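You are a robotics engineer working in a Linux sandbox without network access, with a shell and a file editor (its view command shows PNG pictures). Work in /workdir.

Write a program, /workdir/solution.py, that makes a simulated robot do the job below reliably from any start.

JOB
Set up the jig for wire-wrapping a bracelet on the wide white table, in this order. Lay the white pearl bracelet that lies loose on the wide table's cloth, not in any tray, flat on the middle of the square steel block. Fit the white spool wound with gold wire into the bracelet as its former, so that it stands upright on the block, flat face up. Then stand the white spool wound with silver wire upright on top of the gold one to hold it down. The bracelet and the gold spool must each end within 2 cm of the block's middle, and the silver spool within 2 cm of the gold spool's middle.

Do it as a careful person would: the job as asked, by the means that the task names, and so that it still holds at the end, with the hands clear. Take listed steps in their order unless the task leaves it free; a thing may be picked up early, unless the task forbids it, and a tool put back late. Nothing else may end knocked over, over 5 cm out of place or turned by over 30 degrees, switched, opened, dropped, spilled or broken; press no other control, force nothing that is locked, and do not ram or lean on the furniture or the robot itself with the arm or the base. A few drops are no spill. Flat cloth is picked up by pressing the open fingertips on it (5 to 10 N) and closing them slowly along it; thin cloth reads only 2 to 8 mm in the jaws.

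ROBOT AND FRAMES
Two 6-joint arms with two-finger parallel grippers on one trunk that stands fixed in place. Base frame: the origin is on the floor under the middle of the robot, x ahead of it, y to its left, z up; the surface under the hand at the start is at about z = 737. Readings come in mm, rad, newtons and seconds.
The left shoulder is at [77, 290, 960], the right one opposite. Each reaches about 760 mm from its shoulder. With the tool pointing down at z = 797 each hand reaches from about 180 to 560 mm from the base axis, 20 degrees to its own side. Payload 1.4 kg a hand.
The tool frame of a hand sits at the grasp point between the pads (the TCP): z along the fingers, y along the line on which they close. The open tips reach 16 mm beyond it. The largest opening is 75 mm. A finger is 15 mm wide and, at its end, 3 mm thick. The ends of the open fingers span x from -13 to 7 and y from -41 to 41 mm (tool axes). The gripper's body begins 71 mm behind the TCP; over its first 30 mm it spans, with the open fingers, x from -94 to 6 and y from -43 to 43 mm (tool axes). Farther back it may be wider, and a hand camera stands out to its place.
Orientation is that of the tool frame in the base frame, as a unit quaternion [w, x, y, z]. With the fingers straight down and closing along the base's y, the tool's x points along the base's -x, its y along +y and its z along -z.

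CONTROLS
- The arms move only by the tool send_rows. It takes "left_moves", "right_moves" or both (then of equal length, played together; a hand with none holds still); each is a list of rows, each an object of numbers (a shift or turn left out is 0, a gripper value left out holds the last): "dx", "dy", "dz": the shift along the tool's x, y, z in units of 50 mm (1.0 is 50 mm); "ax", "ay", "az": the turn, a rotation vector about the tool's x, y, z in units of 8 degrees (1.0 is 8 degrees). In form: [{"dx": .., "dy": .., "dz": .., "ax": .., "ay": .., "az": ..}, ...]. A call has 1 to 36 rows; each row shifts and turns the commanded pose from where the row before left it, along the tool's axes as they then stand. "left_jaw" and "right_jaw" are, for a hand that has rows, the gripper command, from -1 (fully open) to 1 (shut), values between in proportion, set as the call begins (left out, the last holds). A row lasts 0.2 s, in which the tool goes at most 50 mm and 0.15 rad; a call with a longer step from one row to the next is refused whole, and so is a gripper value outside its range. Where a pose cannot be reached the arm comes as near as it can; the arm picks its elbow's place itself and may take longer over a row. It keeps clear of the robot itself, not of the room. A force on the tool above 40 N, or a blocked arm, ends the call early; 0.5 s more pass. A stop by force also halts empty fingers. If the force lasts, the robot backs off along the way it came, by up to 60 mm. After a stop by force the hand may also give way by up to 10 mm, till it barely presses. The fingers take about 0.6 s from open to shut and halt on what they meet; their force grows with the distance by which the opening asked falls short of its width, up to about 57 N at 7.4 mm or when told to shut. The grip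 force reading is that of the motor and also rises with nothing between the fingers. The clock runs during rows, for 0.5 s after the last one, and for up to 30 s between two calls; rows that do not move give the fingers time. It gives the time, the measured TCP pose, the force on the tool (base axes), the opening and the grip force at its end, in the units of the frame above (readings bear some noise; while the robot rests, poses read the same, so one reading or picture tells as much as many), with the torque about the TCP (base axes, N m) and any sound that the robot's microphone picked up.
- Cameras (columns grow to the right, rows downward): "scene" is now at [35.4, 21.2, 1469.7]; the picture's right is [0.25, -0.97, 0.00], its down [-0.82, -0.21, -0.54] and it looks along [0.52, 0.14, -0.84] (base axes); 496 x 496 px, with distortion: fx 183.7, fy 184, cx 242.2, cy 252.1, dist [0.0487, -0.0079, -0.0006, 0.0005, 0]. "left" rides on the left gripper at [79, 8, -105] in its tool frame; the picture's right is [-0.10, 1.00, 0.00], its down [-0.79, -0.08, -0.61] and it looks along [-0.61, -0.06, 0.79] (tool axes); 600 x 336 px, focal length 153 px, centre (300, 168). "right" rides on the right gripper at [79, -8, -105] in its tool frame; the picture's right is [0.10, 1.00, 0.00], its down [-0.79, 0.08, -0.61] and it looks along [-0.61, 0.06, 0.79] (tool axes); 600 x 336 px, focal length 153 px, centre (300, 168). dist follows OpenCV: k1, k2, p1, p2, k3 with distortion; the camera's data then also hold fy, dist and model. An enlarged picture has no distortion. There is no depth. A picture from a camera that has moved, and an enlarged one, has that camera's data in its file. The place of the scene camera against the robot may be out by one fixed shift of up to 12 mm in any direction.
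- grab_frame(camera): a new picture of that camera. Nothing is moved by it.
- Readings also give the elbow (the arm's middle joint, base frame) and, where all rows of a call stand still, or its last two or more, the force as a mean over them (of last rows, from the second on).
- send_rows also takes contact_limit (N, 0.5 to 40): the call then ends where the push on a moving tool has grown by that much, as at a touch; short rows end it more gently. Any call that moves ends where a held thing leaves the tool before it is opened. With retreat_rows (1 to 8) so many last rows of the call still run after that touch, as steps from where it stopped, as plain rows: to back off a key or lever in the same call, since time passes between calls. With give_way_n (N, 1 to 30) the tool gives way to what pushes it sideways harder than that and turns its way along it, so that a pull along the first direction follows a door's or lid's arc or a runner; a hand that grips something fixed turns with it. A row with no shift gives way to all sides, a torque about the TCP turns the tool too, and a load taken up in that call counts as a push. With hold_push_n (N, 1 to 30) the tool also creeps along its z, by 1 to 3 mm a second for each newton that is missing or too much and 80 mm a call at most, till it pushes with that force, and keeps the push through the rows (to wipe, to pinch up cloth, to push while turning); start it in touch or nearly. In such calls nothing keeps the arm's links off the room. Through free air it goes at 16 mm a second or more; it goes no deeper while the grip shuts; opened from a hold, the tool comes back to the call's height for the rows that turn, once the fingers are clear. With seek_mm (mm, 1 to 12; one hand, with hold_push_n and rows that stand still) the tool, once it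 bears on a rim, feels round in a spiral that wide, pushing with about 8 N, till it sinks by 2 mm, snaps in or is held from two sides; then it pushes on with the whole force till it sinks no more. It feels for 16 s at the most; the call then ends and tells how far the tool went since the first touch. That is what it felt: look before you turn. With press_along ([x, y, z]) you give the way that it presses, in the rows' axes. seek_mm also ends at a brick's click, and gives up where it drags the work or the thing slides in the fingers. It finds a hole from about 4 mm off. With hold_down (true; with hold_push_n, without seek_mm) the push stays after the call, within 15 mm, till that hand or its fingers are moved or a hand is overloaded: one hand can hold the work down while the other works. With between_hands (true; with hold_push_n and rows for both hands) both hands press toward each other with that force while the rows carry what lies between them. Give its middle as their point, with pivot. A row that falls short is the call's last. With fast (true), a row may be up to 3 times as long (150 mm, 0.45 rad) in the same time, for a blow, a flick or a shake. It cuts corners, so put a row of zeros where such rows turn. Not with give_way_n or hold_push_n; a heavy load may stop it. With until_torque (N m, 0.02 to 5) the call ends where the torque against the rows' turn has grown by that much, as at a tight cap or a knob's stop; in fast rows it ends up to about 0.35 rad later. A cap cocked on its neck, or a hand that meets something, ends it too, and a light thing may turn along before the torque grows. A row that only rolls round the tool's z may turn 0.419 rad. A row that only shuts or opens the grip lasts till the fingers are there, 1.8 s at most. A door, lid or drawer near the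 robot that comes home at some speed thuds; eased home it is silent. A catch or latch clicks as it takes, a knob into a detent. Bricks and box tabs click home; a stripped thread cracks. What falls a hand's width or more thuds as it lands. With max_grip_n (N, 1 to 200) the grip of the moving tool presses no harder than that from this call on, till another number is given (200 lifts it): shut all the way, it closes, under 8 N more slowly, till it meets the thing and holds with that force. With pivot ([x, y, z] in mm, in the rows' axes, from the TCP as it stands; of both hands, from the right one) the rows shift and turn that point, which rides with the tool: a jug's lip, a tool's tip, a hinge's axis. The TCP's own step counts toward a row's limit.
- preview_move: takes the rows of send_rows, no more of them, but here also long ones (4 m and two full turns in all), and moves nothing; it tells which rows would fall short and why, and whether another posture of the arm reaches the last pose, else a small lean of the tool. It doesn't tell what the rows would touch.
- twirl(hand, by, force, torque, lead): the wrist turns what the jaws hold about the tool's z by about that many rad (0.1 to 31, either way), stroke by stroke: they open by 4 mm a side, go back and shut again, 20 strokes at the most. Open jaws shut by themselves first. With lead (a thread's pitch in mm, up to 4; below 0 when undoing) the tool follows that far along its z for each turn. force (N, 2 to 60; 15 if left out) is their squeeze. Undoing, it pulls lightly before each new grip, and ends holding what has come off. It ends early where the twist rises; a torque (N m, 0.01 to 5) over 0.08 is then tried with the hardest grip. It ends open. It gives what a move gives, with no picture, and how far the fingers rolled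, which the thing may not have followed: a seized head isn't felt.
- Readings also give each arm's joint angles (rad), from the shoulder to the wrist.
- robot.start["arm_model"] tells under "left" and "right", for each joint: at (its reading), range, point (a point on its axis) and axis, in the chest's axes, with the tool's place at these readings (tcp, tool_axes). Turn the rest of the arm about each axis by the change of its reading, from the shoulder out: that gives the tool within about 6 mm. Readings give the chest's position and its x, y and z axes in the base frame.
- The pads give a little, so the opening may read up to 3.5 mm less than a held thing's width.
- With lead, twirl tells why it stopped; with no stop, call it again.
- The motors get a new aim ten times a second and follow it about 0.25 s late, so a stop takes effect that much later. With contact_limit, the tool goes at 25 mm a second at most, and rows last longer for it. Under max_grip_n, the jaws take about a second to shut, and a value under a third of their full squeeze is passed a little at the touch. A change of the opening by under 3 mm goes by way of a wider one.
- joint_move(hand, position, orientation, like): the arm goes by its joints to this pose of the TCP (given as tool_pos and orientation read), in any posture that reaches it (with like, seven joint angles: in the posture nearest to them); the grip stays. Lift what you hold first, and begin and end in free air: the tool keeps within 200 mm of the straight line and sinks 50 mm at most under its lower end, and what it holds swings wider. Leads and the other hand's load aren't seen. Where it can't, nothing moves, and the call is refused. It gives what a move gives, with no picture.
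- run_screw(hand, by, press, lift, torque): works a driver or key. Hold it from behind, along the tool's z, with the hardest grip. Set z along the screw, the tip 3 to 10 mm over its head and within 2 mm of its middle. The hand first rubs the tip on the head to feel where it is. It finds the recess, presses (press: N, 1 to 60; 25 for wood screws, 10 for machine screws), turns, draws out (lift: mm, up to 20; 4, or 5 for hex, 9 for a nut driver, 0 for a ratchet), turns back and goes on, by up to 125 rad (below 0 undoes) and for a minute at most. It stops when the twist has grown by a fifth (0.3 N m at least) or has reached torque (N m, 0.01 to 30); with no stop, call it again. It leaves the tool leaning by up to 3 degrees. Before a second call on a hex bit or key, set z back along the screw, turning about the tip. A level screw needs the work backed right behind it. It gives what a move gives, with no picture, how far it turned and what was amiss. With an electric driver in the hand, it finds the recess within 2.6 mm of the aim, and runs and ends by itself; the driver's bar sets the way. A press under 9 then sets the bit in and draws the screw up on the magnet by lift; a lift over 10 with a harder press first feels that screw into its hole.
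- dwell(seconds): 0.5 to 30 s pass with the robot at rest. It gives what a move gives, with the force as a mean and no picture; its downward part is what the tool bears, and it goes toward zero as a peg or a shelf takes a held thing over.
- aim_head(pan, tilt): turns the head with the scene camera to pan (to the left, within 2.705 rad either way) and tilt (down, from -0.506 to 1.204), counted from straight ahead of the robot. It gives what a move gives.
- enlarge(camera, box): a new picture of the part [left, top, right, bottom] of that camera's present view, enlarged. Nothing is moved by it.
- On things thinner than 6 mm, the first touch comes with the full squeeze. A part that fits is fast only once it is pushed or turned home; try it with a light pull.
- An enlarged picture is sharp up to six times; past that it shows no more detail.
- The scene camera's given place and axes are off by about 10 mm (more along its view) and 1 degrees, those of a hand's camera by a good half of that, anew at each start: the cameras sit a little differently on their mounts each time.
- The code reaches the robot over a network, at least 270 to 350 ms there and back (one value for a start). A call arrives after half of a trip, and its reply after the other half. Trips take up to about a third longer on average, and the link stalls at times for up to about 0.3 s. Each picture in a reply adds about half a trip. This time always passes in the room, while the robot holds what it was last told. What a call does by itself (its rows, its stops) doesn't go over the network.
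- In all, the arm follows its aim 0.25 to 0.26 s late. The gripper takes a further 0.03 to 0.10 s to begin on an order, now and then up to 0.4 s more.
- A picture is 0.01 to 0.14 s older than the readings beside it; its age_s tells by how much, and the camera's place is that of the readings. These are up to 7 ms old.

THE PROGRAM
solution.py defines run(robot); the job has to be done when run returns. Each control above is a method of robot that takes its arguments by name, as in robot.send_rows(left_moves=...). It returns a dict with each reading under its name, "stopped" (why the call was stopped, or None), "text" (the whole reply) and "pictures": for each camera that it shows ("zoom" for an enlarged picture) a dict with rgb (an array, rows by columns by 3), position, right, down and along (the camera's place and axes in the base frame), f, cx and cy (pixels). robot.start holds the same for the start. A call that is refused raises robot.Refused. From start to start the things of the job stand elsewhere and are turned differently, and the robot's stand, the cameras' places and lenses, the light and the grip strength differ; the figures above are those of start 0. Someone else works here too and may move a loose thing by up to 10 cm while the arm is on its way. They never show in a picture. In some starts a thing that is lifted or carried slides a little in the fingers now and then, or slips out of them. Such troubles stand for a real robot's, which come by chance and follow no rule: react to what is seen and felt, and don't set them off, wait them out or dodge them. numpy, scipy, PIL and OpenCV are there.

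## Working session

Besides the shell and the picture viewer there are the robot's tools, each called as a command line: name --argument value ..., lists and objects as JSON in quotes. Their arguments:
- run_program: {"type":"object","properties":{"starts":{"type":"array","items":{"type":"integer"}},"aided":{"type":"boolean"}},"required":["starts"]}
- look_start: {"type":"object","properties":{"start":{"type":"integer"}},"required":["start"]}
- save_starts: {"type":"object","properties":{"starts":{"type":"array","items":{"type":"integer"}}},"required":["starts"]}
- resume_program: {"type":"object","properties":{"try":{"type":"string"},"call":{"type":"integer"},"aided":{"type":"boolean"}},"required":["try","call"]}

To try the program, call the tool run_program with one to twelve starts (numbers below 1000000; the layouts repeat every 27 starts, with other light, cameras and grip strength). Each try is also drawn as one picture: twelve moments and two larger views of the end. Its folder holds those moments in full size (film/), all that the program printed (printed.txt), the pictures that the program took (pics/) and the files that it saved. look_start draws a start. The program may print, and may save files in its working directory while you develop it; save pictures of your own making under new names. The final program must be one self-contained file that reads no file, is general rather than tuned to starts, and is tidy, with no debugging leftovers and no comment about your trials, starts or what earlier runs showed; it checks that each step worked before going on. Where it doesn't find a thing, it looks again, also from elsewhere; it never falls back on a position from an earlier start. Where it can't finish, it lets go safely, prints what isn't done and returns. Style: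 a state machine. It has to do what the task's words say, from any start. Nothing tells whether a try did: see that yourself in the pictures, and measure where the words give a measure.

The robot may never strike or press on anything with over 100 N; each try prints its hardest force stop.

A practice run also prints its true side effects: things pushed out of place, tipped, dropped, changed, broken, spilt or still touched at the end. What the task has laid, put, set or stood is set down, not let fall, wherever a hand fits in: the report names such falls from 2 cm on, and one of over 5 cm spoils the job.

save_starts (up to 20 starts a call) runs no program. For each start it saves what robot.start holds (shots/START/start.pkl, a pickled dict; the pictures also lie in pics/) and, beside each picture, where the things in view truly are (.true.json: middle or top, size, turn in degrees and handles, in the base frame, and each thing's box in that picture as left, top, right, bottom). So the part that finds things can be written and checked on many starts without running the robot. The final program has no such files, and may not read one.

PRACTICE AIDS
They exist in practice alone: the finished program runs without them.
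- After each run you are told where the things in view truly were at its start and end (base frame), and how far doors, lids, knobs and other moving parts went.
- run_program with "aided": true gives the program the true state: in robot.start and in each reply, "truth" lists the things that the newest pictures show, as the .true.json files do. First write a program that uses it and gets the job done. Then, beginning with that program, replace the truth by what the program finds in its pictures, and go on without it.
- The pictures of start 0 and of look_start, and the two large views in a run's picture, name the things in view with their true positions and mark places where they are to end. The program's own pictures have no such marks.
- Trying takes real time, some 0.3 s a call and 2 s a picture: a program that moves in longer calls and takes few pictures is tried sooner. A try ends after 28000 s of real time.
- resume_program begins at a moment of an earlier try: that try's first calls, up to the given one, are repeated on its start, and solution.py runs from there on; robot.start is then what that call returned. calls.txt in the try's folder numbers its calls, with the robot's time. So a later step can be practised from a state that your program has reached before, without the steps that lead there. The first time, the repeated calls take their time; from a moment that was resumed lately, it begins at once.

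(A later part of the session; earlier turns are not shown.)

```bash
cd /workdir && cat src/c_vision.py
```

```text
# ---------------------------------------------------------------- vision

Fit = namedtuple("Fit", "shape pose quality seen weakest")


def blurred(image, sigma):
    return cv2.GaussianBlur(image, (0, 0), sigma)


def sampled(image, pixels):
    """The image's values at pixel places given as rows by columns by 2."""
    return cv2.remap(image, pixels.astype(np.float32), None, cv2.INTER_LINEAR,
                     borderMode=cv2.BORDER_REPLICATE)


def specks(image, size):
    """What is left of an image without all that is this many pixels long in some direction."""
    bars = np.ones((1, size)), np.ones((size, 1)), np.eye(size * 3 // 4), np.eye(size * 3 // 4)[::-1]
    streaks = [cv2.morphologyEx(image, cv2.MORPH_OPEN, bar.astype(np.uint8)) for bar in bars]
    return image - np.max(streaks, axis=0)


def camera_pose(picture):
    axes = np.array([picture["right"], picture["down"], picture["along"]]).T
    return Pose(picture["position"], Rotation.from_matrix(axes).as_matrix())


def box_round(picture, camera, point, radius):
    """The part of a camera's plain picture that shows a ball of this radius round a point."""
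    size = np.array(picture["rgb"].shape[1::-1], float)
    local = camera.inward(point)
    depth = max(local[2], 40.0)
    middle = np.array([picture["cx"], picture["cy"]]) + picture["f"] * local[:2] / depth
    half = size / 2 * np.clip(2 * picture["f"] * radius / depth / size[1], 1 / 6, 0.9)
    middle = np.clip(middle, half, size - half)
    return [int(round(v)) for v in np.r_[middle - half, middle + half]]


class View:
    """One picture without distortion, with its camera and the channels used for fitting."""

    def __init__(self, picture):
        self.camera = camera_pose(picture)
        self.f = picture["f"]
        self.middle = np.array([picture["cx"], picture["cy"]])
        rgb = blurred(picture["rgb"].astype(np.float32), 0.8)
        grey = rgb.mean(axis=2)
        tint = np.ptp(rgb, axis=2) / (grey + 1)
        white = (tint <= np.quantile(tint, 0.6)) & (grey >= np.quantile(grey, 0.3))
        if white.any():
            cast = np.median(rgb[white], axis=0) + 1
            rgb *= cast.mean() / cast
        red, blue = rgb[..., 0], rgb[..., 2]
        self.light = np.log(grey + 15)
        self.gold = np.clip((red - blue) / (red + blue + 25) / 0.4, 0, 1)
        self.colour = np.clip(np.ptp(rgb, axis=2) / (grey + 25) / 0.5 - 0.2, 0, 1)
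        self.blind = np.ones(grey.shape, np.uint8)
        self.blind[3:-3, 3:-3] = 0

    def project(self, points):
        local = self.camera.inward(points)
        return self.middle + self.f * local[..., :2] / np.maximum(local[..., 2:], 1.0)

    def scale(self, point):
        """Pixels to the mm at a point."""
        return self.f / max(self.camera.inward(point)[2], 30.0)

    def blank(self, polygon, margin):
        """Leaves out the part of the picture that a polygon in space covers."""
        corners = [np.round(self.project(polygon)).astype(np.int32)]
        cv2.fillPoly(self.blind, corners, 1)
        cv2.polylines(self.blind, corners, True, 1, int(2 * margin * self.scale(polygon[2])) + 1)

    def blank_thing(self, shape, pose):
        rims = pose.outward(np.vstack([circle(shape.radius, z, 24)[0] for z in (0, shape.height)]))
        hull = cv2.convexHull(self.project(rims).astype(np.float32), returnPoints=False)
        self.blank(rims[hull.ravel()], 0.8)

    def shows(self, pixels):
        rows, columns = self.blind.shape
        x, y = np.clip(np.round(pixels), 0, [columns - 1, rows - 1]).astype(int).T
        return self.blind[y, x] == 0

    def goldenness(self, points):
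        """How golden these points look, from 0 to 1; not a number if they are out of sight."""
        pixels = self.project(points)
        pixels = pixels[self.shows(pixels)]
        return np.median(sampled(self.gold, pixels[None])) if len(pixels) > 3 else np.nan

    def wire_matches(self, spool, pose):
        """Whether the wire of a spool at this pose is in sight and of that spool's colour."""
        gold = self.goldenness(pose.outward(spool.band(pose.inward(self.camera.p))))
        return gold > 0.35 if spool.golden else gold <= 0.35

    def flanges_match(self, spool, pose):
        return self.goldenness(pose.outward(spool.flanges(pose.inward(self.camera.p)))) < 0.2

    def has_hole(self, pose):
        """Whether the top of a spool at this pose has a dark hole, or None if it is out of sight."""
        points = pose.outward(np.vstack([circle(radius, Spool.height, 6)[0] for radius in (1.5, 11.0)]))
        pixels = self.project(points)
        if unit(self.camera.p - points[0]) @ pose.axis < 0.4 or not self.shows(pixels).all():
            return None
        hole, face = np.median(sampled(self.light, pixels.reshape(2, 6, 2)), axis=1)
        return bool(hole < face - 0.2)

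    def is_reversed(self, pose):
        """Whether the hole tells that a spool's ends are the other way round than at this pose."""
        return self.has_hole(pose) is False or self.has_hole(pose @ Spool.ways_up[1]) is True

    def on_table(self, pose):
        """The pose, slid along the line of sight to the table's height."""
        ray = pose.p - self.camera.p
        return pose.shifted(ray * (TABLE_Z - pose.p[2]) / ray[2])

    def edges_near(self, pixels, normals, outline, reach, grain):
        """How far along each normal the best edge lies (pixels), and how clear it is (0 to 1)."""
        step = grain / 2
        offsets = step * np.arange(-np.ceil(reach / step) - 2, np.ceil(reach / step) + 3)
        across = pixels[:, None] + offsets[None, :, None] * normals[:, None]
        aside = grain * normals[:, None, ::-1] * [1, -1]
        light, gold = (sum(sampled(image, across + k * aside) for k in (-1, 0, 1)) / 3
                       for image in (self.light, self.gold))
        profile = np.where(outline.channel[:, None] == GOLD, 0.4 * gold, light)
        slope = profile[:, 2:] - profile[:, :-2]
        sign = outline.sign[:, None]
        slope = np.where(sign == 0, np.abs(slope), sign * slope)
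        before, here, after = slope[:, :-2], slope[:, 1:-1], slope[:, 2:]
        offsets = offsets[2:-2]
        clear = np.where((here >= before) & (here > after) & (here > 0),
                         here / (np.abs(here) + 0.03), 0.0)
        best = np.argmax(clear * np.exp(-0.7 * (offsets / reach) ** 2), axis=1)
        at = np.arange(len(best)), best
        bend = np.minimum(before[at] - 2 * here[at] + after[at], -1e-6)
        return offsets[best] + step * np.clip((before[at] - after[at]) / (2 * bend), -1, 1), clear[at]


class Plan:
    """A picture redrawn as seen from straight above a level plane."""

    cell = 1.5

    def __init__(self, view, middle, extent):
        x, y = (np.arange(-half, half, self.cell) for half in np.broadcast_to(extent, 2))
        self.places = middle + np.stack([*np.meshgrid(x, y), np.zeros((len(y), len(x)))], axis=-1)
        self.eye = view.camera.p - middle
        pixels = view.project(self.places)
        self.shown = view.shows(pixels.reshape(-1, 2)).reshape(pixels.shape[:2])
        soften = max(0.3, 0.3 * self.cell * view.scale(middle))
        light, gold, colour = (sampled(blurred(image, soften), pixels)
                               for image in (view.light, view.gold, view.colour))
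        dy, dx = np.gradient(light)
        steep = dx * dx + dy * dy
        weight = self.shown / (steep + 0.02 ** 2)
        maps = {"light": light, "gold": blurred(specks(gold, 15) * self.shown, 0.7), "colour": colour,
                "rough": steep / (steep + 0.1 ** 2) * self.shown,
                "straight": 1.5 * blurred((dx * dx - dy * dy) * weight, 1.2),
                "slanted": 1.5 * blurred(2 * dx * dy * weight, 1.2)}
        self.border = int(75 / self.cell)
        self.maps = {name: np.pad(image.astype(np.float32), self.border, mode="edge")
                     for name, image in maps.items()}

    def flatten(self, offsets):
        """Where the camera sees these offsets from the middle on the plane."""
        return offsets - offsets[:, 2:] * self.eye / self.eye[2]

    def mean(self, name, offsets, weights=None):
        """For each place, the mean of a map over the points at these offsets from it."""
        rows, columns = self.shown.shape
        total = np.zeros((rows, columns), np.float32)
        cells = np.clip(np.round(offsets[:, :2] / self.cell) + self.border, 0, 2 * self.border).astype(int)
        for i, (x, y) in enumerate(cells):
            part = self.maps[name][y:y + rows, x:x + columns]
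            total += part if weights is None else np.float32(weights[i]) * part
        return total / len(cells)

    def edges(self, offsets, tangents):
        """For each place, how well the edges at these offsets follow the tangents."""
        x, y = tangents[:, 0], tangents[:, 1]
        return self.mean("straight", offsets, y * y - x * x) - self.mean("slanted", offsets, 2 * x * y)


def candidates(view, shape, around, extent, axis, depths, count=4):
    """The likeliest poses of a shape with this axis within extent of a place, best first."""
    frame = Pose(around + UP * shape.height / 2 - axis * shape.height / 2, turn(tipping(UP, axis)))
    view = copy(view)
    view.camera = frame.inverse() @ view.camera
    found = []
    for depth in depths if unit(view.camera.p - UP * shape.face)[2] > 0.1 else ():
        middle = view.camera.p + depth * (UP * shape.face - view.camera.p)
        plan = Plan(view, middle, np.add(extent, shape.radius))
        scores = np.array([shape.score(plan, yaw) for yaw in shape.turns])
        best = scores.max(axis=0)
        peaks = best >= cv2.dilate(best, np.ones((15, 15)))
        peaks &= np.all(np.abs(plan.places - middle)[..., :2] <= extent, axis=-1) & (best > 0.05)
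        for y, x in sorted(np.argwhere(peaks), key=lambda at: -best[tuple(at)])[:count]:
            yaw = shape.turns[scores[:, y, x].argmax()]
            found.append((best[y, x], Pose(plan.places[y, x] - UP * shape.face, turn(UP * yaw))))
    return [frame @ pose for _, pose in sorted(found, key=lambda pair: -pair[0])[:count]]


def fit(view, shape, guess, spread=20.0, lean=0.05, covers=(), reaches=(6, 4, 2.5, 1.5, 1, 0.8, 0.8)):
    """Moves a guessed pose till the shape's outline lies on the picture's edges.

    spread and lean tell how far the place and the axis may be off; covers are other things, as
    (shape, pose), that may hide parts of it. The quality is the share of the outline in sight that
    has found a clear edge, weakest is that of its worst half, and seen is the share in sight.
    """
    pose, eye, swell = guess, view.camera.p, np.zeros(2)
    firmness = 1 / np.r_[np.broadcast_to(spread, 3), np.broadcast_to(lean, 3), shape.swell, shape.swell]
    if np.ndim(lean) == 0:
        firmness[5] = 1.0
    for reach in reaches:
        scale = view.scale(pose.p)
        grain = max(1.0, 0.3 * scale)
        outline = shape.outline(pose.inward(eye), reach > 2)
        points = pose.outward(outline.points)
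        keep = view.shows(view.project(points))
        for other, place in covers:
            keep &= ~other.hides(place.inward(points), place.inward(eye), 0.7)
        if keep.sum() < 12:
            return Fit(shape, guess, 0.0, 0.0, 0.0)
        outline, points = chosen(outline, keep), points[keep]
        pixels = view.project(points)
        along = unit(view.project(points + 0.1 * outline.tangents @ pose.R.T) - pixels)
        normals = along[:, ::-1] * [-1, 1]
        local = view.camera.inward(points)
        swelling = np.eye(2)[outline.channel] * view.f / local[:, 2:]
        pixels += normals * (swelling @ swell)[:, None]
        reach = max(reach * scale, 1.5)
        gaps, clear = view.edges_near(pixels, normals, outline, reach, grain)

        slant = -np.sum(normals * local[:, :2], axis=1) / local[:, 2]
        pull = (np.c_[normals, slant] * view.f / local[:, 2:]) @ view.camera.R.T
        effect = np.c_[pull, np.cross(points - pose.p, pull), swelling]
        strayed = np.r_[pose.p - guess.p, turn_vector(pose.R @ guess.R.T), swell]
        noise, left = reach / 3, gaps
        for loosened in (3, 2, 1, 1):
            weights = clear ** 2 / (1 + (left / (loosened * noise)) ** 2) ** 2
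            weights *= 60 / len(gaps) / noise ** 2
            step = np.linalg.solve(effect.T @ (weights[:, None] * effect) + np.diag(firmness ** 2),
                                   effect.T @ (weights * gaps) - firmness ** 2 * strayed)
            left = gaps - effect @ step
        pose, swell = Pose(pose.p + step[:3], turn(step[3:6]) @ pose.R), swell + step[6:]
    hits = clear * np.exp(-(left / max(0.4 * scale, 0.7)) ** 2)
    halves = circle(1.0, 0.0, 12)[0][:, :2] @ (pixels - pixels.mean(axis=0)).T >= 0
    return Fit(shape, pose, hits.mean(), keep.mean(), min(hits[half].mean() for half in halves))


def is_clear(view, found):
    """Whether a fit is good enough to count."""
    least = np.interp(view.scale(found.pose.p), (1.3, 2.0), found.shape.least_quality)
    if found.quality < least or found.seen < 0.3:
        return False
    if not isinstance(found.shape, Spool):
        return True
    hole_missing = found.shape.hole_up and view.has_hole(found.pose) is False
    return view.wire_matches(found.shape, found.pose) and not hole_missing


def is_outdone(view, found, fits):
    """Whether a better fit lies on the same part of the picture."""
    def middle(one):
        return view.project(one.pose.outward(UP * one.shape.face))
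    near = 0.8 * found.shape.radius * view.scale(found.pose.p)
    return any(other.quality > found.quality and other.seen >= 0.3
               and length(middle(other) - middle(found)) < near for other in fits)


def best_of(fits):
    return max(filter(None, fits), key=lambda found: found.quality, default=None)


def fits_near(view, shape, around, extent, axes, depths=(1.0,), spread=15.0, lean=0.05, covers=()):
    """Fits of a shape from its likeliest poses within extent of a place, about each of these axes."""
    return [fit(view, shape, guess, spread, lean, covers)
            for axis in axes for guess in candidates(view, shape, around, extent, axis, depths)]


def tumbled_fits(view, spool, around, extent, up, depths=(1.0,), spread=15.0):
    """Fits of a spool that may lie on its rims, lean or stand on its other face, by its outline alone.

    Edge-on that is a rectangle, half of which fits any corner, so edges are asked for all round.
    """
    if not isinstance(spool, Spool):
        return []
    fallen, overturned, fits = FallenSpool(spool), OverturnedSpool(spool.golden), []
    for found in fits_near(view, fallen, around, extent, [up], depths, spread, 0.1):
        swapped = found.pose.turned(np.pi * found.pose.axis, found.pose.p)
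        reverse = view.is_reversed(found.pose @ fallen.frame)
        fits.append(fit(view, fallen, swapped, spread, 0.1) if reverse else found)
    for shape in (TippedSpool(overturned, tilt) for tilt in (0.0, 0.45, 0.8, 1.15)):
        for guess in candidates(view, shape, around, extent, up, depths):
            found = fit(view, overturned, guess @ shape.frame, spread, 0.2)
            fits.append(found if view.is_reversed(found.pose) else fit(view, spool, found.pose, spread, 0.2))
    return [found for found in fits if found.quality > 0.33 and found.weakest > 0.6 * found.quality
            and angle(found.pose.axis, up) < 1.25
            and view.wire_matches(found.shape, found.pose) and view.flanges_match(found.shape, found.pose)]


def clearest(view, fits):
    """The best of the fits that count, or None."""
    return best_of(found for found in fits if is_clear(view, found) and not is_outdone(view, found, fits))


def find(view, *arguments, **options):
    return clearest(view, fits_near(view, *arguments, **options))


def refit(view, shape, guess, spread, lean, covers=()):
    """The clear fit of a shape that is about where it is guessed to be, or None."""
    return clearest(view, [fit(view, shape, guess, spread, lean, covers)])


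def leaning(by, count):
    """Axes that lean by an angle, all round the upright."""
    return [turn(by * along) @ UP for along in circle(1.0, 0.0, count)[1]]
```

```bash
cd /workdir && cat src/d_hand.py src/e_plan.py
```

```text
# ---------------------------------------------------------------- one arm with its hand and camera

FULL_OPENING = 75.0
WRIST = np.array([-44.0, 0.0, -166.3])   # where the last two joint axes cross, in the tool frame
WRIST_LINK = 74.0                        # from there back to the wrist's pitch axis
SHOULDER_OFFSET = 20.0                   # from the shoulder's upright axis to its pitch axis
ARM_LENGTH = 516.0                       # from there to the wrist's pitch axis, stretched out
EASY_SPAN, FULL_SPAN = 489.0, 509.0      # how much of that is planned for, and the most to be used
EASY_BEND, FULL_BEND = 1.70, 1.76        # the same for the wrist's pitch
EASY_YAW, EASY_ROLL = 1.2, 1.88          # the wrist's yaw and roll that are planned for, either way
SPARE_SPAN = FULL_SPAN - EASY_SPAN
LEAST_TILT, MOST_TILT = -0.7, 0.87       # beyond these the gripper or its camera meets the table
SINKING_LAG = 1.0                        # the tool sinks once its command lies this far below it
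BEARING, PRESSING = 3.0, 10.0            # loads at which it may bear on something, and surely does


class Setback(Exception):
    """A step did not work out."""


def tool_axes(heading, tilt, up=UP):
    """The fingers point down, leaning by tilt toward the heading, and close along a level line."""
    return (turn(tipping(UP, up)) @ turn(UP * heading) @ turn([0, -tilt, 0])
            @ np.diag([-1.0, 1.0, -1.0]))


def heading_of(pose):
    return np.arctan2(-pose.R[0, 1], pose.R[1, 1])


def tilt_of(pose):
    return np.arctan2(-pose.R[2, 0], -pose.R[2, 2])


def rows_between(start, end, step):
    """Equal rows, in the units of send_rows, from one commanded pose to another."""
    spin = turn_vector(start.R.T @ end.R)
    count = int(max(1, np.ceil(length(end.p - start.p) / step), np.ceil(length(spin) / 0.1)))
    rows = []
    for i in range(count):
        shift = (end.p - start.p) / count @ start.R @ turn(spin * i / count)
        values = np.r_[shift / 50, np.degrees(spin / count) / 8]
        rows.append(dict(zip(("dx", "dy", "dz", "ax", "ay", "az"), map(float, values))))
    return rows


class Hand:
    """One arm. Its poses are in the frame of its own readings, which is a little off the true one."""

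    def __init__(self, robot, side):
        self.robot, self.side = robot, side
        model = robot.start["arm_model"][side]
        self.shoulder = np.add(robot.start["chest position"],
                               [*model["point"][0][:2], model["point"][1][2]])
        self.home = Pose(self.shoulder + [270, np.sign(self.shoulder[1]) * 100, 40], tool_axes(0, 0))
        self.read(robot.start)
        self.command = self.pose
        self.posture = list(robot.start[side + "_joint angles"])
        self.free_lags = deque(maxlen=3)
        self.plain_picture = robot.start["pictures"][side]
        self.told_mount = self.pose.inverse() @ camera_pose(self.plain_picture)
        self.mount = self.told_mount
        self.mount_quality = 0.0
        self.up = UP           # the true upright, in the frame of this arm's readings
        self.table = TABLE_Z   # the table's height in that frame

    def read(self, reply):
        w, x, y, z = reply[self.side + "_orientation"]
        self.pose = Pose(reply[self.side + "_tool_pos"], Rotation.from_quat([x, y, z, w]).as_matrix())
        self.opening, self.squeeze = reply[self.side + "_grip_width"], reply[self.side + "_gripper_force"]

    def from_true(self, pose):
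        """A true pose as this arm's readings would give it."""
        return pose.turned(tipping(UP, self.up), pose.p).shifted(UP * (self.table - TABLE_Z))

    def to_true(self, pose):
        return pose.turned(tipping(self.up, UP), pose.p).shifted(UP * (TABLE_Z - self.table))

    # reach

    def heading(self, point):
        return np.arctan2(point[1] - self.shoulder[1], point[0] - self.shoulder[0])

    def inward(self, point):
        return unit(flat(self.shoulder - point))

    def dipped(self, point, dip):
        """The axis of a thing at a point that leans toward the shoulder by an angle."""
        return unit(self.up + dip * self.inward(point))

    def wrist(self, pose):
        """For a tool pose: the wrist's pitch axis as a point, the arm's heading and the wrist's roll."""
        crossing = pose.outward(WRIST)
        outward = unit(flat(crossing - self.shoulder))
        ahead, upward = unit(np.array([pose.axis @ outward, pose.axis[2]]))
        across = (ahead * UP - upward * outward) @ pose.R
        return (crossing - WRIST_LINK * (ahead * outward + upward * UP), outward,
                np.arctan2(across[1], -across[0]))

    def span(self, pose):
        """How far the arm must stretch for a tool pose; a wrist bent too far counts as stretch."""
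        point, outward, _ = self.wrist(pose)
        arm = point - self.shoulder - SHOULDER_OFFSET * outward
        forearm = np.arctan2(arm @ outward, arm[2]) + np.arccos(min(1.0, length(arm) / ARM_LENGTH))
        bend = np.pi - np.arctan2(pose.axis @ outward, -pose.axis[2]) - forearm
        overbent = (bend - EASY_BEND) / (FULL_BEND - EASY_BEND)
        return max(length(arm), EASY_SPAN + overbent * SPARE_SPAN)

    def overreach(self, pose):
        """By about how many mm a tool pose lies beyond what the arm does with ease."""
        _, outward, roll = self.wrist(pose)
        yaw = np.pi / 2 - angle(pose.axis, np.cross(UP, outward))
        overturn = max(0.0, abs(yaw) - EASY_YAW, abs(roll) - EASY_ROLL)
        return max(0.0, self.span(pose) - EASY_SPAN) + 200 * overturn

    def drawn_in(self, pose, span=EASY_SPAN):
        """The pose, moved toward the robot as far as the arm's length asks."""
        inward = self.inward(pose.p)
        for _ in range(200):
            if self.span(pose) <= span:
                break
            pose = pose.shifted(2 * inward)
        return pose

    # motion

    def move(self, *poses, step=30.0, **options):
        """Commands the tool through these poses and lets it come to rest."""
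        rows, last, height = [], self.command, self.pose.p[2]
        for pose in poses:
            rows += rows_between(last, pose, step)
            last = pose
        rows.append({"dx": 0.0})
        for first in range(0, len(rows), 36):
            reply = self.robot.send_rows(**{self.side + "_moves": rows[first:first + 36]}, **options)
            self.take_reply(reply, last)
        if height - self.pose.p[2] > 1.5:
            self.free_lags.append(self.lag())

    def take_reply(self, reply, command):
        """Takes note of how a move ended."""
        self.read(reply)
        if reply["stopped"] or "out of reach" in reply["text"]:
            self.command = self.pose
            raise Setback(f"the {self.side} arm stopped: {reply['stopped'] or 'out of reach'}")
        self.command = command

    def set_opening(self, opening, force=200):
        jaw = float(np.clip(1 - 2 * opening / FULL_OPENING, -1, 1))
        self.move(self.command, self.command, self.command,
                  max_grip_n=force, **{self.side + "_jaw": jaw})

    def rise(self, height):
        """Goes straight up till the tool is at that height."""
        if self.pose.p[2] < height:
            raised = Pose([*self.command.p[:2], height], self.command.R)
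            self.move(self.drawn_in(raised, FULL_SPAN - 3), step=15.0)

    def go_home(self):
        """Parks the hand; by its joints if the straight way is barred or the arm's aim has shifted."""
        if length(self.command.p - self.home.p) < 1:
            return
        with suppress(Setback):
            self.rise(TABLE_Z + 130)
            self.move(self.home, step=40.0)
        error = self.home.inverse() @ self.pose
        if length(error.p) > 8 or length(turn_vector(error.R)) > 0.03:
            x, y, z, w = map(float, Rotation.from_matrix(self.home.R).as_quat())
            reply = self.robot.joint_move(hand=self.side, position=self.home.p.tolist(),
                                          orientation=[w, x, y, z], like=self.posture)
            self.take_reply(reply, self.home)

    # Fine moves. The joints stick whenever they turn back, so each way is left to a single joint:
    # down to the shoulder, left and right to the base, in and out to the wrist's pitch.

    def slope(self, point):
        """By how much the wrist's pitch lowers a point of the tool frame for each mm inward."""
        pivot, outward, _ = self.wrist(self.pose)
        lever = self.pose.outward(point) - pivot
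        return lever @ outward / -lever[2]

    def nudge(self, point, by=np.zeros(3), down=0.0):
        """Shifts a point of the tool frame by a level vector, and lowers it."""
        pivot, outward, _ = self.wrist(self.command)
        across, place = np.cross(UP, outward), self.command.outward(point)
        reach = (place - self.shoulder) @ outward
        if down > 0:
            down += max(0.0, SINKING_LAG - self.lag())
        self.move(self.command.turned(by @ outward / (place - pivot)[2] * across, pivot)
                  .turned(down / reach * across, self.shoulder + SHOULDER_OFFSET * outward)
                  .turned(by @ across / reach * UP, self.shoulder), step=4.0)

    def lag(self):
        """How far the tool is above its command."""
        return self.pose.p[2] - self.command.p[2]

    def load(self):
        """By how much the lag has grown over what it lately was while the tool sank freely."""
        return self.lag() - max([SINKING_LAG, *self.free_lags])

    def relax(self):
        """Takes the strain out of the joints, so that the tool does not spring when it comes free."""
        self.move(self.pose)

    def steer(self, point, goal, within):
        """Brings a point of the tool frame down to a goal or a few mm below, by the readings."""
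        outward = -self.inward(goal)
        drift = (self.shoulder - goal)[2] / length(flat(self.shoulder - goal))
        for _ in range(9):
            wanted = goal - self.pose.outward(point)
            excess = self.slope(point) * (wanted @ outward) - wanted[2]
            down = max(1.2, excess - 1.5) if excess > 0 and self.load() < PRESSING else 0.0
            if not down and length(flat(wanted)) < within:
                return
            self.nudge(point, flat(wanted) + drift * max(0.0, down - 1.2) * outward, down)

    # sight

    def look(self, point, radius, mask_fingers=True):
        """An enlarged view round a point; it also renews the tool's pose."""
        box = box_round(self.plain_picture, self.pose @ self.mount, point, radius)
        view = View(self.robot.enlarge(camera=self.side, box=box)["pictures"]["zoom"])
        self.pose = view.camera @ self.told_mount.inverse()
        view.camera = self.pose @ self.mount
        if mask_fingers:
            for finger in Fingers(self.opening).both:
                view.blank(self.pose.outward(finger), 1.5)
        return view

    def calibrate(self):
        """Finds where the camera truly sits against the open fingers, unless that is well known."""
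        if self.mount_quality > 0.65:
            return
        view = self.look(self.pose.outward(np.array([0.0, 0.0, 8.0])), 42.0, mask_fingers=False)
        fits = [fit(view, Fingers(self.opening), self.pose.shifted(depth * view.camera.axis),
                    10.0, np.full(3, 0.004), reaches=(10, 7, 5, 3, 2, 1, 0.8, 0.8))
                for depth in (-14, -7, 0, 7, 14)]
        best = best_of(fits)
        if best.quality > max(0.5, self.mount_quality):
            self.mount, self.mount_quality = best.pose.inverse() @ view.camera, best.quality


# ---------------------------------------------------------------- the things and where they are

# The part of the table that the hands can reach, in four tiles: their middles and half sizes.
TILES = np.array([[x, y, TABLE_Z] for x in (355.0, 625.0) for y in (-140.0, 140.0)])
TILE_EXTENT = np.array([145.0, 170.0])
QUARTERS = np.array([[x, y, 0.0] for x in (-72.5, 72.5) for y in (-85.0, 85.0)])

# A way to hold a kind of thing: the point on it and the possible distances from there at which the
# pads go, how far along the fingers it then lies, the hand's heading against the thing's (None:
# any), the least, best and most tilt of the fingers, the opening to come down with and the heights
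# of that descent's stages, and the openings that mean it is held.
Grip = namedtuple("Grip", "point sides depth facing tilts opening stages held")
BEAD_GRIP = Grip(4 * UP, (-33.0, 33.0), 12.6, None, (-0.35, -0.07, MOST_TILT),
                 26.0, (20.0, 11.0, -0.5), (3.0, 12.0))
SPOOL_GRIP = Grip(25 * UP, (0.0,), 6.5, None, (0.07, 0.21, MOST_TILT),
                  FULL_OPENING, (18.0, 1.5), (44.0, 60.0))
RIM_GRIP = SPOOL_GRIP._replace(point=np.array([10.0, 0.0, FallenSpool.face]))
GRIPS = {Bracelet: [BEAD_GRIP],
         Spool: [SPOOL_GRIP],
         FallenSpool: [RIM_GRIP._replace(facing=0.0, tilts=(LEAST_TILT, -0.5, 0.25)),
                       RIM_GRIP._replace(facing=np.pi, tilts=(-0.1, 0.7, MOST_TILT))],
         OverturnedSpool: [SPOOL_GRIP._replace(tilts=(LEAST_TILT, LEAST_TILT, -0.45)),
                           SPOOL_GRIP._replace(tilts=(0.62, MOST_TILT, MOST_TILT))]}
SQUEEZE = 20   # newtons


class Thing:
    """One of the things of the job, and what is known of it."""

    def __init__(self, name, shape, seat=None, seat_level=0.0, dip=0.0, spare=0.0):
        self.name = name
        self.proper = shape           # its shape when it lies as it should
        self.shape = shape            # the shape that it shows at present
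        self.seat = seat              # the thing that it is to be centred on
        self.seat_level = seat_level  # height of its underside over the table once it is there
        self.level = 0.0              # that height at present
        self.dip = dip                # how far it leans toward the robot as it is put on its seat
        self.spare = spare            # how much of the arm's reach is kept in reserve for it
        self.seen = None              # its pose, as the scene camera would give it
        self.by_scene = False         # that pose came from the scene camera itself
        self.placed = False
        self.disturbed = False        # it may lie aslant, or on something
        self.lost = True              # it was not where it was last looked for
        self.misses = 0               # how often in a row a hand has looked for it in vain

    @property
    def upset(self):
        """Whether it lies on its rims or the wrong way up."""
        return self.shape is not self.proper

    def show(self, found):
        """Takes note of how it lies in a fit."""
        self.shape = found.shape
        self.disturbed |= self.upset or angle(found.pose.axis, UP) > 0.25


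class Layout:
    """What is known of the things on the table."""

    def __init__(self):
        self.block = Thing("steel block", Block())
        self.bracelet = Thing("bracelet", Bracelet(), self.block, Block.height, spare=8.0)
        self.gold = Thing("gold spool", Spool(True), self.bracelet, Block.height, dip=0.15)
        self.silver = Thing("silver spool", Spool(False), self.bracelet, Block.height + Spool.height)
        self.steps = [self.bracelet, self.gold, self.silver]
        self.things = [self.block] + self.steps
        self.scene_errors = []   # where hands found things, less where the scene camera put them
        self.doubtful = False    # the stack may have been knocked since it was last measured

    def scene_error(self):
        return np.median(self.scene_errors, axis=0) if self.scene_errors else np.zeros(3)

    def pose(self, thing):
        return Pose(flat(thing.seen.p + self.scene_error()) + UP * (TABLE_Z + thing.level), thing.seen.R)

    def note(self, thing, pose):
        thing.seen, thing.by_scene, thing.lost = Pose(pose.p - self.scene_error(), pose.R), False, False

    def note_from_scene(self, thing, pose):
        thing.seen, thing.by_scene, thing.lost, thing.level = pose, not thing.disturbed, False, 0.0
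        if thing.disturbed:
            thing.level = self.ground(thing)

    def ground(self, thing):
        """How high over the table a thing comes to rest where it is."""
        return float(self.relief(thing, 0.0)(self.pose(thing).p[None])[0])

    def can_rest(self, thing, shape, pose):
        """Whether a thing at this pose is at about the height of the table or of the things near it."""
        lowest = pose.p[2] - TABLE_Z - shape.radius * np.sin(angle(pose.axis, UP))
        return -24 < lowest < self.relief(thing, shape.radius)(pose.p[None])[0] + 24

    def stack(self):
        return [self.block] + [step for step in self.steps if step.placed]

    def upon(self, thing):
        """The things of the stack that lie over this one."""
        stack = self.stack()
        return stack[stack.index(thing) + 1:] if thing in stack else []

    def pending(self):
        return [step for step in self.steps if not step.placed]

    def undo(self, thing):
        """Counts a thing of the stack, and all that rests on it, as still to be placed."""
        stack = self.stack()
        for step in stack[max(1, stack.index(thing)):]:
            step.placed, step.disturbed = False, True

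    def to_survey(self):
        """The things that are lost, or lie loose on the table and so may have been moved."""
        loose = self.pending() + ([] if self.bracelet.placed else [self.block])
        return [thing for thing in self.things if thing.lost or (thing in loose and not thing.disturbed)]

    def in_the_way(self):
        """The highest thing that lies on the block or on the thing whose turn it is, or None."""
        def apart(one, other):
            return length(flat(self.pose(one).p - self.pose(other).p))
        first, *later = self.pending()
        return max((thing for thing in later
                    if thing.disturbed and (apart(thing, self.block) < 72 or apart(thing, first) < 57)),
                   key=lambda thing: thing.level, default=None)

    def note_first_sight(self, thing, pose):
        """Takes note of a thing that a hand has found, and of the stack if the thing is part of it.

        Unless the thing has moved, this also tells the scene camera's error.
        """
        shift = flat(pose.p - self.pose(thing).p)
        stack = self.stack() if thing in self.stack() else []
        poses = {other: self.pose(other).shifted(shift) for other in stack} | {thing: pose}
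        if thing.by_scene and length(shift) < (20 if len(self.scene_errors) > 1 else 45):
            self.scene_errors.append(flat(pose.p - thing.seen.p))
        for other, place in poses.items():
            self.note(other, place)

    def is_seated(self, thing, pose, seat, eye):
        """Whether a thing, as measured from the eye, lies on its seat as the job asks."""
        error = seat.inward(pose.p) - UP * (thing.seat_level - thing.seat.level)
        if angle(pose.axis, seat.axis) > 0.085:
            return False
        if thing is self.gold:   # a snug fit, but distances along the line of sight are less sure
            ray = unit(pose.p - eye) @ seat.R
            return length(error - ray * np.clip(error @ ray, -2.0, 9.0)) < 2.5
        most = 14.0 if thing is self.silver else 17.5 if self.gold.placed else 12.0
        return length(flat(error)) < most and abs(error[2]) < 6.0

    def fault(self, poses, eye):
        """The lowest thing of the stack that, by these measured poses, is not as the job asks."""
        for thing in filter(poses.__contains__, self.stack()):
            pose = poses[thing]
            if not pose or thing.seat and not self.is_seated(thing, pose, poses[thing.seat], eye):
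                return thing
        return None

    def relief(self, without, margin):
        """A function that tells how high the other things rise over the table at or near points."""
        others = [(other.shape, self.pose(other)) for other in self.things
                  if other.seen and other is not without]

        def heights(points):
            return np.max([shape.spans(pose.inward(flat(points) + UP * pose.p[2]), margin)
                           * (pose.p[2] - TABLE_Z + shape.height) for shape, pose in others], axis=0)
        return heights

    def free_spot(self, thing, hands):
        """A roomy place on the bare table for a thing, near to these hands."""
        others = [(other.shape, self.pose(other).p) for other in self.things if other is not thing]
        nearest = min(self.pose(other).p[0] for other in self.things)
        grid = [np.array([x, y, TABLE_Z]) for x in np.arange(min(nearest, 440), 580, 15.0)
                for y in np.arange(-150, 151, 15.0)]

        def merit(spot):
            room = min(length(flat(spot - place)) - shape.radius for shape, place in others)
            return min(room, 75) - 0.15 * max(length(flat(spot - hand.shoulder)) for hand in hands)
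        return max(grid, key=merit)


# ---------------------------------------------------------------- how a thing is taken

SWINGS = np.radians([0, -25, 25, -50, 50, -75, 75, -90, 90, -98, 98, -106, 106, -114, 114])
TWIST_RANGE = 0.33   # a thing that is put down leaning is also turned by up to this, either way


class Stance:
    """A hand at a thing: its fingers tilted, swung from the arm's heading, and to one side."""

    def __init__(self, hand, grip, tilt, swing, side):
        self.hand, self.grip, self.tilt, self.swing, self.side = hand, grip, tilt, swing, side
        along = np.clip(1 + 9 * tilt, -2.5, 4.3) if side else -1.0
        self.pad = np.array([along, 0.0, grip.depth])   # where the thing lies on the pads

    def pose(self, place):
        """The tool's pose at a thing that has this pose."""
        if self.grip.facing is None:
            heading = self.hand.heading(place.p) + self.swing
        else:
            heading = heading_of(place) + self.grip.facing
        R = tool_axes(heading, self.tilt, place.axis)
        return Pose(place.outward(self.grip.point) + self.side * R[:, 1] - R @ self.pad, R)


class Planner:
    """Weighs tool poses at a thing by the arm's reach and the room round the hand."""

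    def __init__(self, layout, thing):
        self.grips, self.spare = GRIPS[type(thing.shape)], thing.spare
        self.heights = layout.relief(thing, 7.0)
        self.bulk, self.room = Fingers(self.grips[0].opening).bulk()

    def strain(self, hand, pose):
        """By about how many mm a tool pose lacks reach or room."""
        points = hand.to_true(pose).outward(self.bulk)
        crowding = np.max(TABLE_Z + self.heights(points) + self.room - points[:, 2])
        return hand.overreach(pose.shifted(UP * 15 - self.spare * hand.inward(pose.p))) + max(0.0, crowding)

    def best(self, hand, source, goal, dip, swings):
        """The cost and the stance of the easiest way to move the thing between two poses."""
        source, goal = hand.from_true(source), hand.from_true(goal).with_axis(hand.dipped(goal.p, dip))
        options = [(abs(tilt - grip.tilts[1]) + 0.03 * abs(swing), Stance(hand, grip, tilt, swing, side))
                   for grip in self.grips for tilt in np.arange(grip.tilts[0], grip.tilts[2], 0.035)
                   for swing in swings for side in grip.sides]
        best = np.inf, None
        for cost, stance in sorted(options, key=lambda option: option[0]):
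            if cost > best[0]:
                break
            for place in (goal, source):
                if cost < best[0]:
                    cost += 0.05 * self.strain(hand, stance.pose(place))
            if dip and cost < best[0]:
                upright = stance.pose(goal.with_axis(hand.up))
                twisted = [upright.turned(way * TWIST_RANGE * hand.up, goal.p) for way in (-1, 1)]
                cost += 0.05 * max(map(hand.overreach, twisted))
            if cost < best[0]:
                best = cost, stance
        return best
```

```bash
cd /workdir && sed -n 1,330p src/f_job.py
```

```text
# ---------------------------------------------------------------- the job

HAND_DEPTHS = (0.88, 0.94, 1.0, 1.06, 1.12)   # a thing's possible distance, as a share of the guess
NEAR_DEPTHS = (0.95, 1.0, 1.05)
ASLANT = leaning(0.42, 8) + leaning(0.85, 12)   # axes of a thing that leans on the block's edge
CARRY_CLEARANCE = 14.0
# The gold spool's low edge comes in this far beyond the bracelet's near side and meets it at most
# this high. It is then turned by these steps, while its lean is eased to this, and the arm's aim
# draws it inward by no more than this.
HOOK_RUN, HOOK_HEIGHT, EASING_DIP, MOST_PULL = 5.0, 6.3, 0.08, 8.0
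TWISTS = TWIST_RANGE / 5 * np.array([0] + [-1] * 6 + [1] * 12 + [-1] * 6)
# That draws the bracelet toward the robot, so it is laid a little beyond the block's middle, and
# slid back with the spool if it ends farther from there than this.
HOOK_ALLOWANCE, MOST_STRAY = np.array([5.0, 0.0, 0.0]), 10.0
MOST_ROUNDS, MOST_SETBACKS, MOST_HOOK_TRIES = 40, 16, 6


class Job:
    """The state machine. Each state is a method that returns the next state.

    After prepare, the states survey, choose, approach, descend, grasp, lift, carry, align, lower,
    release and inspect follow each other once for each thing. For the gold spool, hook, ease_in and
    centre take the place of lower. A thing that is in the way, out of reach or upset goes from lift
    (and turn_over) to put_aside instead. A state that fails leads to recover.
    """

    def __init__(self, robot):
        self.robot = robot
        self.failures = (Setback, robot.Refused)
        self.hands = [Hand(robot, "left"), Hand(robot, "right")]
        self.layout = Layout()
        self.rounds = self.setbacks = self.hook_tries = 0
        self.thing = None        # the thing being moved
        self.hand = None         # the hand at work
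        self.stance = None       # how it takes the thing
        self.spot = None         # a place where it is set down, if it does not go to its seat
        self.target = None       # pose of what the hand is steering to, in its readings' frame
        self.in_hand = None      # pose of the held thing in the tool frame

    def run(self):
        state = self.prepare
        while state:
            try:
                state = state()
            except self.failures as setback:
                print(f"{state.__name__}: {setback}")
                self.setbacks += 1
                state = self.recover if self.setbacks < MOST_SETBACKS + 3 else self.let_go

    def prepare(self):
        """Measures how each hand's camera sits."""
        for hand in self.hands:
            hand.calibrate()
        return self.survey

    # ---- finding the things on the table

    def survey(self):
        """Parks the hands and finds the loose things with the scene camera, or else with the hands'."""
        layout = self.layout
        if not layout.pending() or self.setbacks >= MOST_SETBACKS:
            return self.finish
        for hand in self.hands:
            hand.go_home()
        self.robot.aim_head(pan=0.0, tilt=1.0)
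        picture = self.robot.grab_frame(camera="scene")["pictures"]["scene"]
        views = []
        for tile in TILES:
            box = box_round(picture, camera_pose(picture), tile, 230.0)
            views.append(View(self.robot.enlarge(camera="scene", box=box)["pictures"]["zoom"]))
        for thing in layout.to_survey():
            found = self.find_in_scene(thing, views)
            if found and thing.misses < 2:
                thing.show(found)
                layout.note_from_scene(thing, views[0].on_table(found.pose))
            elif not thing.seen or layout.in_the_way() in (None, thing):
                self.scan(thing)
        return self.choose

    def find_in_scene(self, thing, views):
        """The best fit of a thing in the views of all tiles, or None."""
        shape, spread = thing.proper, (20.0, 20.0, 25.0)
        fits = [find(view, shape, tile, TILE_EXTENT, [UP], spread=spread, lean=0.01)
                for view, tile in zip(views, TILES)]
        if thing.disturbed:
            last = flat(thing.seen.p) + UP * TABLE_Z
            view = views[np.argmin(np.linalg.norm(TILES - last, axis=1))]
            fits.append(find(view, shape, last, 120.0, ASLANT, spread=spread, lean=0.2))
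        if thing.disturbed or not any(fits):
            fits += [clearest(view, tumbled_fits(view, shape, tile + part, TILE_EXTENT / 2, UP, [1], spread))
                     for view, tile in zip(views, TILES) for part in QUARTERS]
        return best_of(fits)

    def scan(self, thing):
        """Looks for a thing with the hands' cameras, from above each part of the table."""
        thing.misses = 0
        for tile in TILES:
            hand = min(self.hands, key=lambda hand: length(hand.shoulder - tile))
            hand.move(hand.drawn_in(Pose(tile + [-50, 0, 180], tool_axes(0.0, 0.25))), step=40.0)
            view = hand.look(tile, 200.0)
            hand.go_home()
            fits = fits_near(view, thing.proper, tile, TILE_EXTENT, [hand.up], HAND_DEPTHS)
            for part in QUARTERS:
                fits += tumbled_fits(view, thing.proper, tile + part, TILE_EXTENT / 2, hand.up, NEAR_DEPTHS)
            found = clearest(view, fits)
            if found:
                thing.show(found)
                self.layout.note(thing, hand.to_true(found.pose))
                return
        raise Setback(f"the {thing.name} is not to be found")

    # ---- choosing what to move, where to and how

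    def goal(self):
        """The pose at which the thing is to be put down."""
        if self.spot is not None:
            return Pose(self.spot)
        return Pose(flat(self.layout.pose(self.thing.seat).p) + UP * (TABLE_Z + self.thing.seat_level))

    def dip(self):
        return self.thing.dip if self.spot is None else 0.0

    def easiest(self, hands, source, goal, dip, swings=SWINGS):
        planner = Planner(self.layout, self.thing)
        goal = source if self.thing.upset else goal
        return min((planner.best(hand, source, goal, dip, swings) for hand in hands), key=lambda way: way[0])

    def choose(self):
        """Takes the next step's thing to its seat, by way of a free spot if no hand reaches both."""
        layout = self.layout
        self.rounds += 1
        if self.rounds > MOST_ROUNDS or self.setbacks >= MOST_SETBACKS:
            return self.finish
        self.thing, self.spot = layout.in_the_way() or layout.pending()[0], None
        aside = self.thing.upset or self.thing is not layout.pending()[0]
        source, spot = layout.pose(self.thing), Pose(layout.free_spot(self.thing, self.hands))
        cost, self.stance = self.easiest(self.hands, source, self.goal(), self.dip())
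        if aside or cost > 0.5:
            first, stance = self.easiest(self.hands, source, spot, 0.0)
            if aside or max(first, self.easiest(self.hands, spot, self.goal(), self.dip())[0]) < cost - 0.1:
                self.spot, self.stance = spot.p, stance
        self.hand = self.stance.hand
        return self.approach

    # ---- measuring things with a hand's camera

    def search(self, thing):
        """Finds a thing from where the hand is, or else from higher up, and takes note of it."""
        hand, layout = self.hand, self.layout
        place = hand.from_true(layout.pose(thing))
        covers = [(other.shape, hand.from_true(layout.pose(other))) for other in layout.upon(thing)]
        for extent, higher in ((45.0, 0.0), (140.0, 20.0)):
            hand.rise(hand.pose.p[2] + higher)
            view = hand.look(place.p + UP * thing.shape.face / 2, extent + thing.shape.radius / 2)
            if self.in_hand:
                view.blank_thing(self.thing.shape, self.held())
            if thing.disturbed:
                fits = fits_near(view, thing.proper, place.p, extent, [hand.up, place.axis] + ASLANT,
                                 (0.76, 0.82) + HAND_DEPTHS + (1.18,), lean=0.2)
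                ground = flat(place.p) + UP * hand.table
                for part in [np.zeros(3)] if extent < 50 else 60 * circle(1.0, 0.0, 6)[0]:
                    fits += tumbled_fits(view, thing.proper, ground + part, 45.0, hand.up, HAND_DEPTHS)
                fits = [one for one in fits if layout.can_rest(thing, one.shape, hand.to_true(one.pose))]
            else:
                fits = fits_near(view, thing.proper, place.p, extent, [hand.up], HAND_DEPTHS, covers=covers)
            found = clearest(view, fits)
            if found:
                thing.show(found)
                thing.misses = 0
                self.learn_from(thing, found.pose)
                layout.note_first_sight(thing, hand.to_true(found.pose))
                return found.pose
        thing.lost = True
        thing.misses += 1
        raise Setback(f"the {hand.side} hand does not see the {thing.name}")

    def learn_from(self, thing, pose):
        """A thing that lies as it should tells the table's height and the upright."""
        hand = self.hand
        if thing.disturbed:
            thing.level = max(0.0, pose.p[2] - hand.table)
        else:
            hand.table, hand.up = pose.p[2] - thing.level, unit(hand.up + 2 * pose.axis)

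    def track(self, view, thing, covers=()):
        """Renews the pose of the target, which should be about where it was."""
        pose = self.target
        found = (refit(view, thing.shape, pose, 6.0, 0.03, covers)
                 or find(view, thing.shape, pose.p, 25.0, [pose.axis], NEAR_DEPTHS, covers=covers))
        if not found:
            raise Setback(f"the {thing.name} is no longer where it was seen")
        self.target = found.pose
        if thing.disturbed or abs(found.pose.p[2] - thing.level - self.hand.table) < 6:
            self.learn_from(thing, found.pose)

    def see_target(self):
        middle = self.target.p + self.target.axis * self.thing.shape.height / 2
        self.track(self.hand.look(middle, 48.0), self.thing)

    def held(self):
        return self.hand.pose @ self.in_hand

    def see_held(self, view=None, covers=()):
        """Renews the pose of the thing in the hand, in which it may have slid."""
        shape = self.thing.shape
        view = view or self.hand.look(self.held().outward(UP * shape.height / 2), 50.0)
        pose = self.held()
        found = best_of(fit(view, shape, pose.shifted(slid * self.hand.pose.axis), 4.0, 0.08, covers)
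                        for slid in (0, -4, 4, 8))
        if not is_clear(view, found):
            slipped = find(view, shape, pose.p, 20.0, [pose.axis] + ASLANT, NEAR_DEPTHS, lean=0.2)
            found = best_of([found, slipped])
        if found.quality < min(shape.least_quality):
            raise Setback(f"the {self.thing.name} is not seen in the hand")
        self.in_hand = self.hand.pose.inverse() @ found.pose

    def see_both(self):
        """Renews the poses of the held thing and its seat from one picture."""
        thing, seat = self.thing, self.thing.seat
        middle = (self.held().p + self.target.p) / 2 + UP * thing.shape.height / 3
        view = self.hand.look(middle, seat.shape.radius + length(self.held().p - self.target.p) / 2 + 3)
        self.see_held(view, [(seat.shape, self.target)] if seat is self.layout.bracelet else [])
        inside = [(spool.shape, self.target) for spool in self.layout.stack()[2:]]
        self.track(view, seat, [(thing.shape, self.held())] + inside)
        self.layout.note(seat, self.hand.to_true(self.target))

    # ---- taking a thing

    def hover(self, pose):
        """Brings the open hand to a pose over the table, with the other one out of its way."""
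        hand = self.hand
        for other in self.hands:
            if other is not hand:
                other.go_home()
        if abs(hand.wrist(pose)[2] - hand.wrist(hand.pose)[2]) > 2.4:
            hand.go_home()
        hand.rise(hand.table + 100)
        hand.move(hand.drawn_in(pose), step=40.0, **{hand.side + "_jaw": -1.0})
        hand.calibrate()

    def approach(self):
        """Hovers over the thing and measures it; if it has been moved, the choice is made anew."""
        hand, thing, layout = self.hand, self.thing, self.layout
        expected, kind = hand.from_true(layout.pose(thing)), type(thing.shape)
        self.hover(self.stance.pose(expected).shifted(UP * 90))
        self.target = self.search(thing)
        if length(flat(self.target.p - expected.p)) > 45 or type(thing.shape) is not kind:
            return self.choose
        swings = SWINGS[np.abs(SWINGS - self.stance.swing) < 0.5]
        self.stance = self.easiest([hand], layout.pose(thing), self.goal(), self.dip(), swings)[1]
        if angle(self.stance.pose(self.target).R[:, 1], hand.pose.R[:, 1]) > 1.0:
            return self.choose
        return self.descend

    def descend(self):
        """Steers the open fingers down round the thing, in stages with a look after each."""
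        hand, stance = self.hand, self.stance
        pose = stance.pose(self.target)
        hand.move(hand.drawn_in(pose.shifted(UP * 80)), hand.drawn_in(pose.shifted(UP * 35), FULL_SPAN - 5),
                  **{hand.side + "_jaw": 1 - 2 * stance.grip.opening / FULL_OPENING})
        self.see_target()
        hand.move(hand.drawn_in(hand.command.turned(turn_vector(stance.pose(self.target).R @ hand.pose.R.T),
                                                    hand.pose.p), FULL_SPAN - 2))
        for height in stance.grip.stages:
            hand.steer(stance.pad, stance.pose(self.target).outward(stance.pad) + height * hand.up, 1.5)
            self.see_target()
        return self.grasp

    def grasp(self):
        """Shuts the fingers and checks, by their opening and by sight, that they hold the thing."""
        hand, thing = self.hand, self.thing
        self.layout.note(thing, hand.to_true(self.target))
        if hand.load() > PRESSING:
            hand.relax()
        self.in_hand = hand.pose.inverse() @ self.target
        hand.set_opening(0.0, SQUEEZE)
        if not self.is_holding():
            raise Setback(f"the fingers missed the {thing.name}")
        self.see_held()
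        self.hook_tries = 0
        return self.lift

    def is_holding(self):
        least, most = self.stance.grip.held
        return least < self.hand.opening < most and self.hand.squeeze > SQUEEZE / 4

    # ---- carrying it

    def holding_pose(self, place, dip, swing=None):
        """The tool's pose that holds the thing ready to go down, its underside centred on a place."""
        hand, held = self.hand, self.held()
        pose = hand.pose.turned(tipping(held.axis, hand.up), held.p)
        excess = tilt_of(pose) - np.clip(tilt_of(pose), LEAST_TILT, MOST_TILT)
        pose = pose.turned(excess * pose.R[:, 1], held.p)
        heading = hand.heading(place) + (self.stance.swing if swing is None else swing)
        pose = pose.turned(hand.up * (heading - heading_of(pose)), held.p)
        return pose.turned(tipping(hand.up, hand.dipped(place, dip)), held.p).shifted(place - held.p)

    def droop(self):
        """How far the held thing's lowest edge is below the middle of its underside."""
        return self.thing.shape.radius * np.sin(angle(self.held().axis, self.hand.up))

    def hoist(self, height):
        """Raises the held thing till its lowest edge is about that far over the table."""
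        hand = self.hand
        for _ in range(3):
            lacking = hand.table + height - self.held().p[2] + self.droop()
            if lacking > 4:
                hand.move(hand.drawn_in(hand.command.shifted(UP * lacking), FULL_SPAN - 3), step=10.0)

    def ferry(self, goal):
        """Takes the held thing to over a place, no higher than what it has to pass."""
        hand, start = self.hand, self.held().p
        path = start + np.linspace(0, 1, 30)[:, None] * flat(goal - start)
        relief = self.layout.relief(self.thing, self.thing.shape.radius + 25)(path)
        heights = CARRY_CLEARANCE + np.maximum.accumulate(np.maximum(relief, Spool.height))
        for height in np.unique(heights):
            self.hoist(height)
            end = flat(path[heights == height][-1]) + UP * (hand.table + height + max(4.0, self.droop()))
            hand.move(hand.drawn_in(self.holding_pose(end, self.dip()), FULL_SPAN - 5), step=20.0)

    def lift(self):
        """Raises the thing and checks that it has come along."""
        self.hoist(max(self.thing.level, Spool.height) + CARRY_CLEARANCE)
        self.see_held()
        return self.turn_over if self.thing.upset else self.carry if self.spot is None else self.put_aside

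    def turn_over(self):
        """Turns an upset spool by about a quarter: from its rims to upright, or else onto its rims."""
        hand, thing, grasped = self.hand, self.thing, self.in_hand
```

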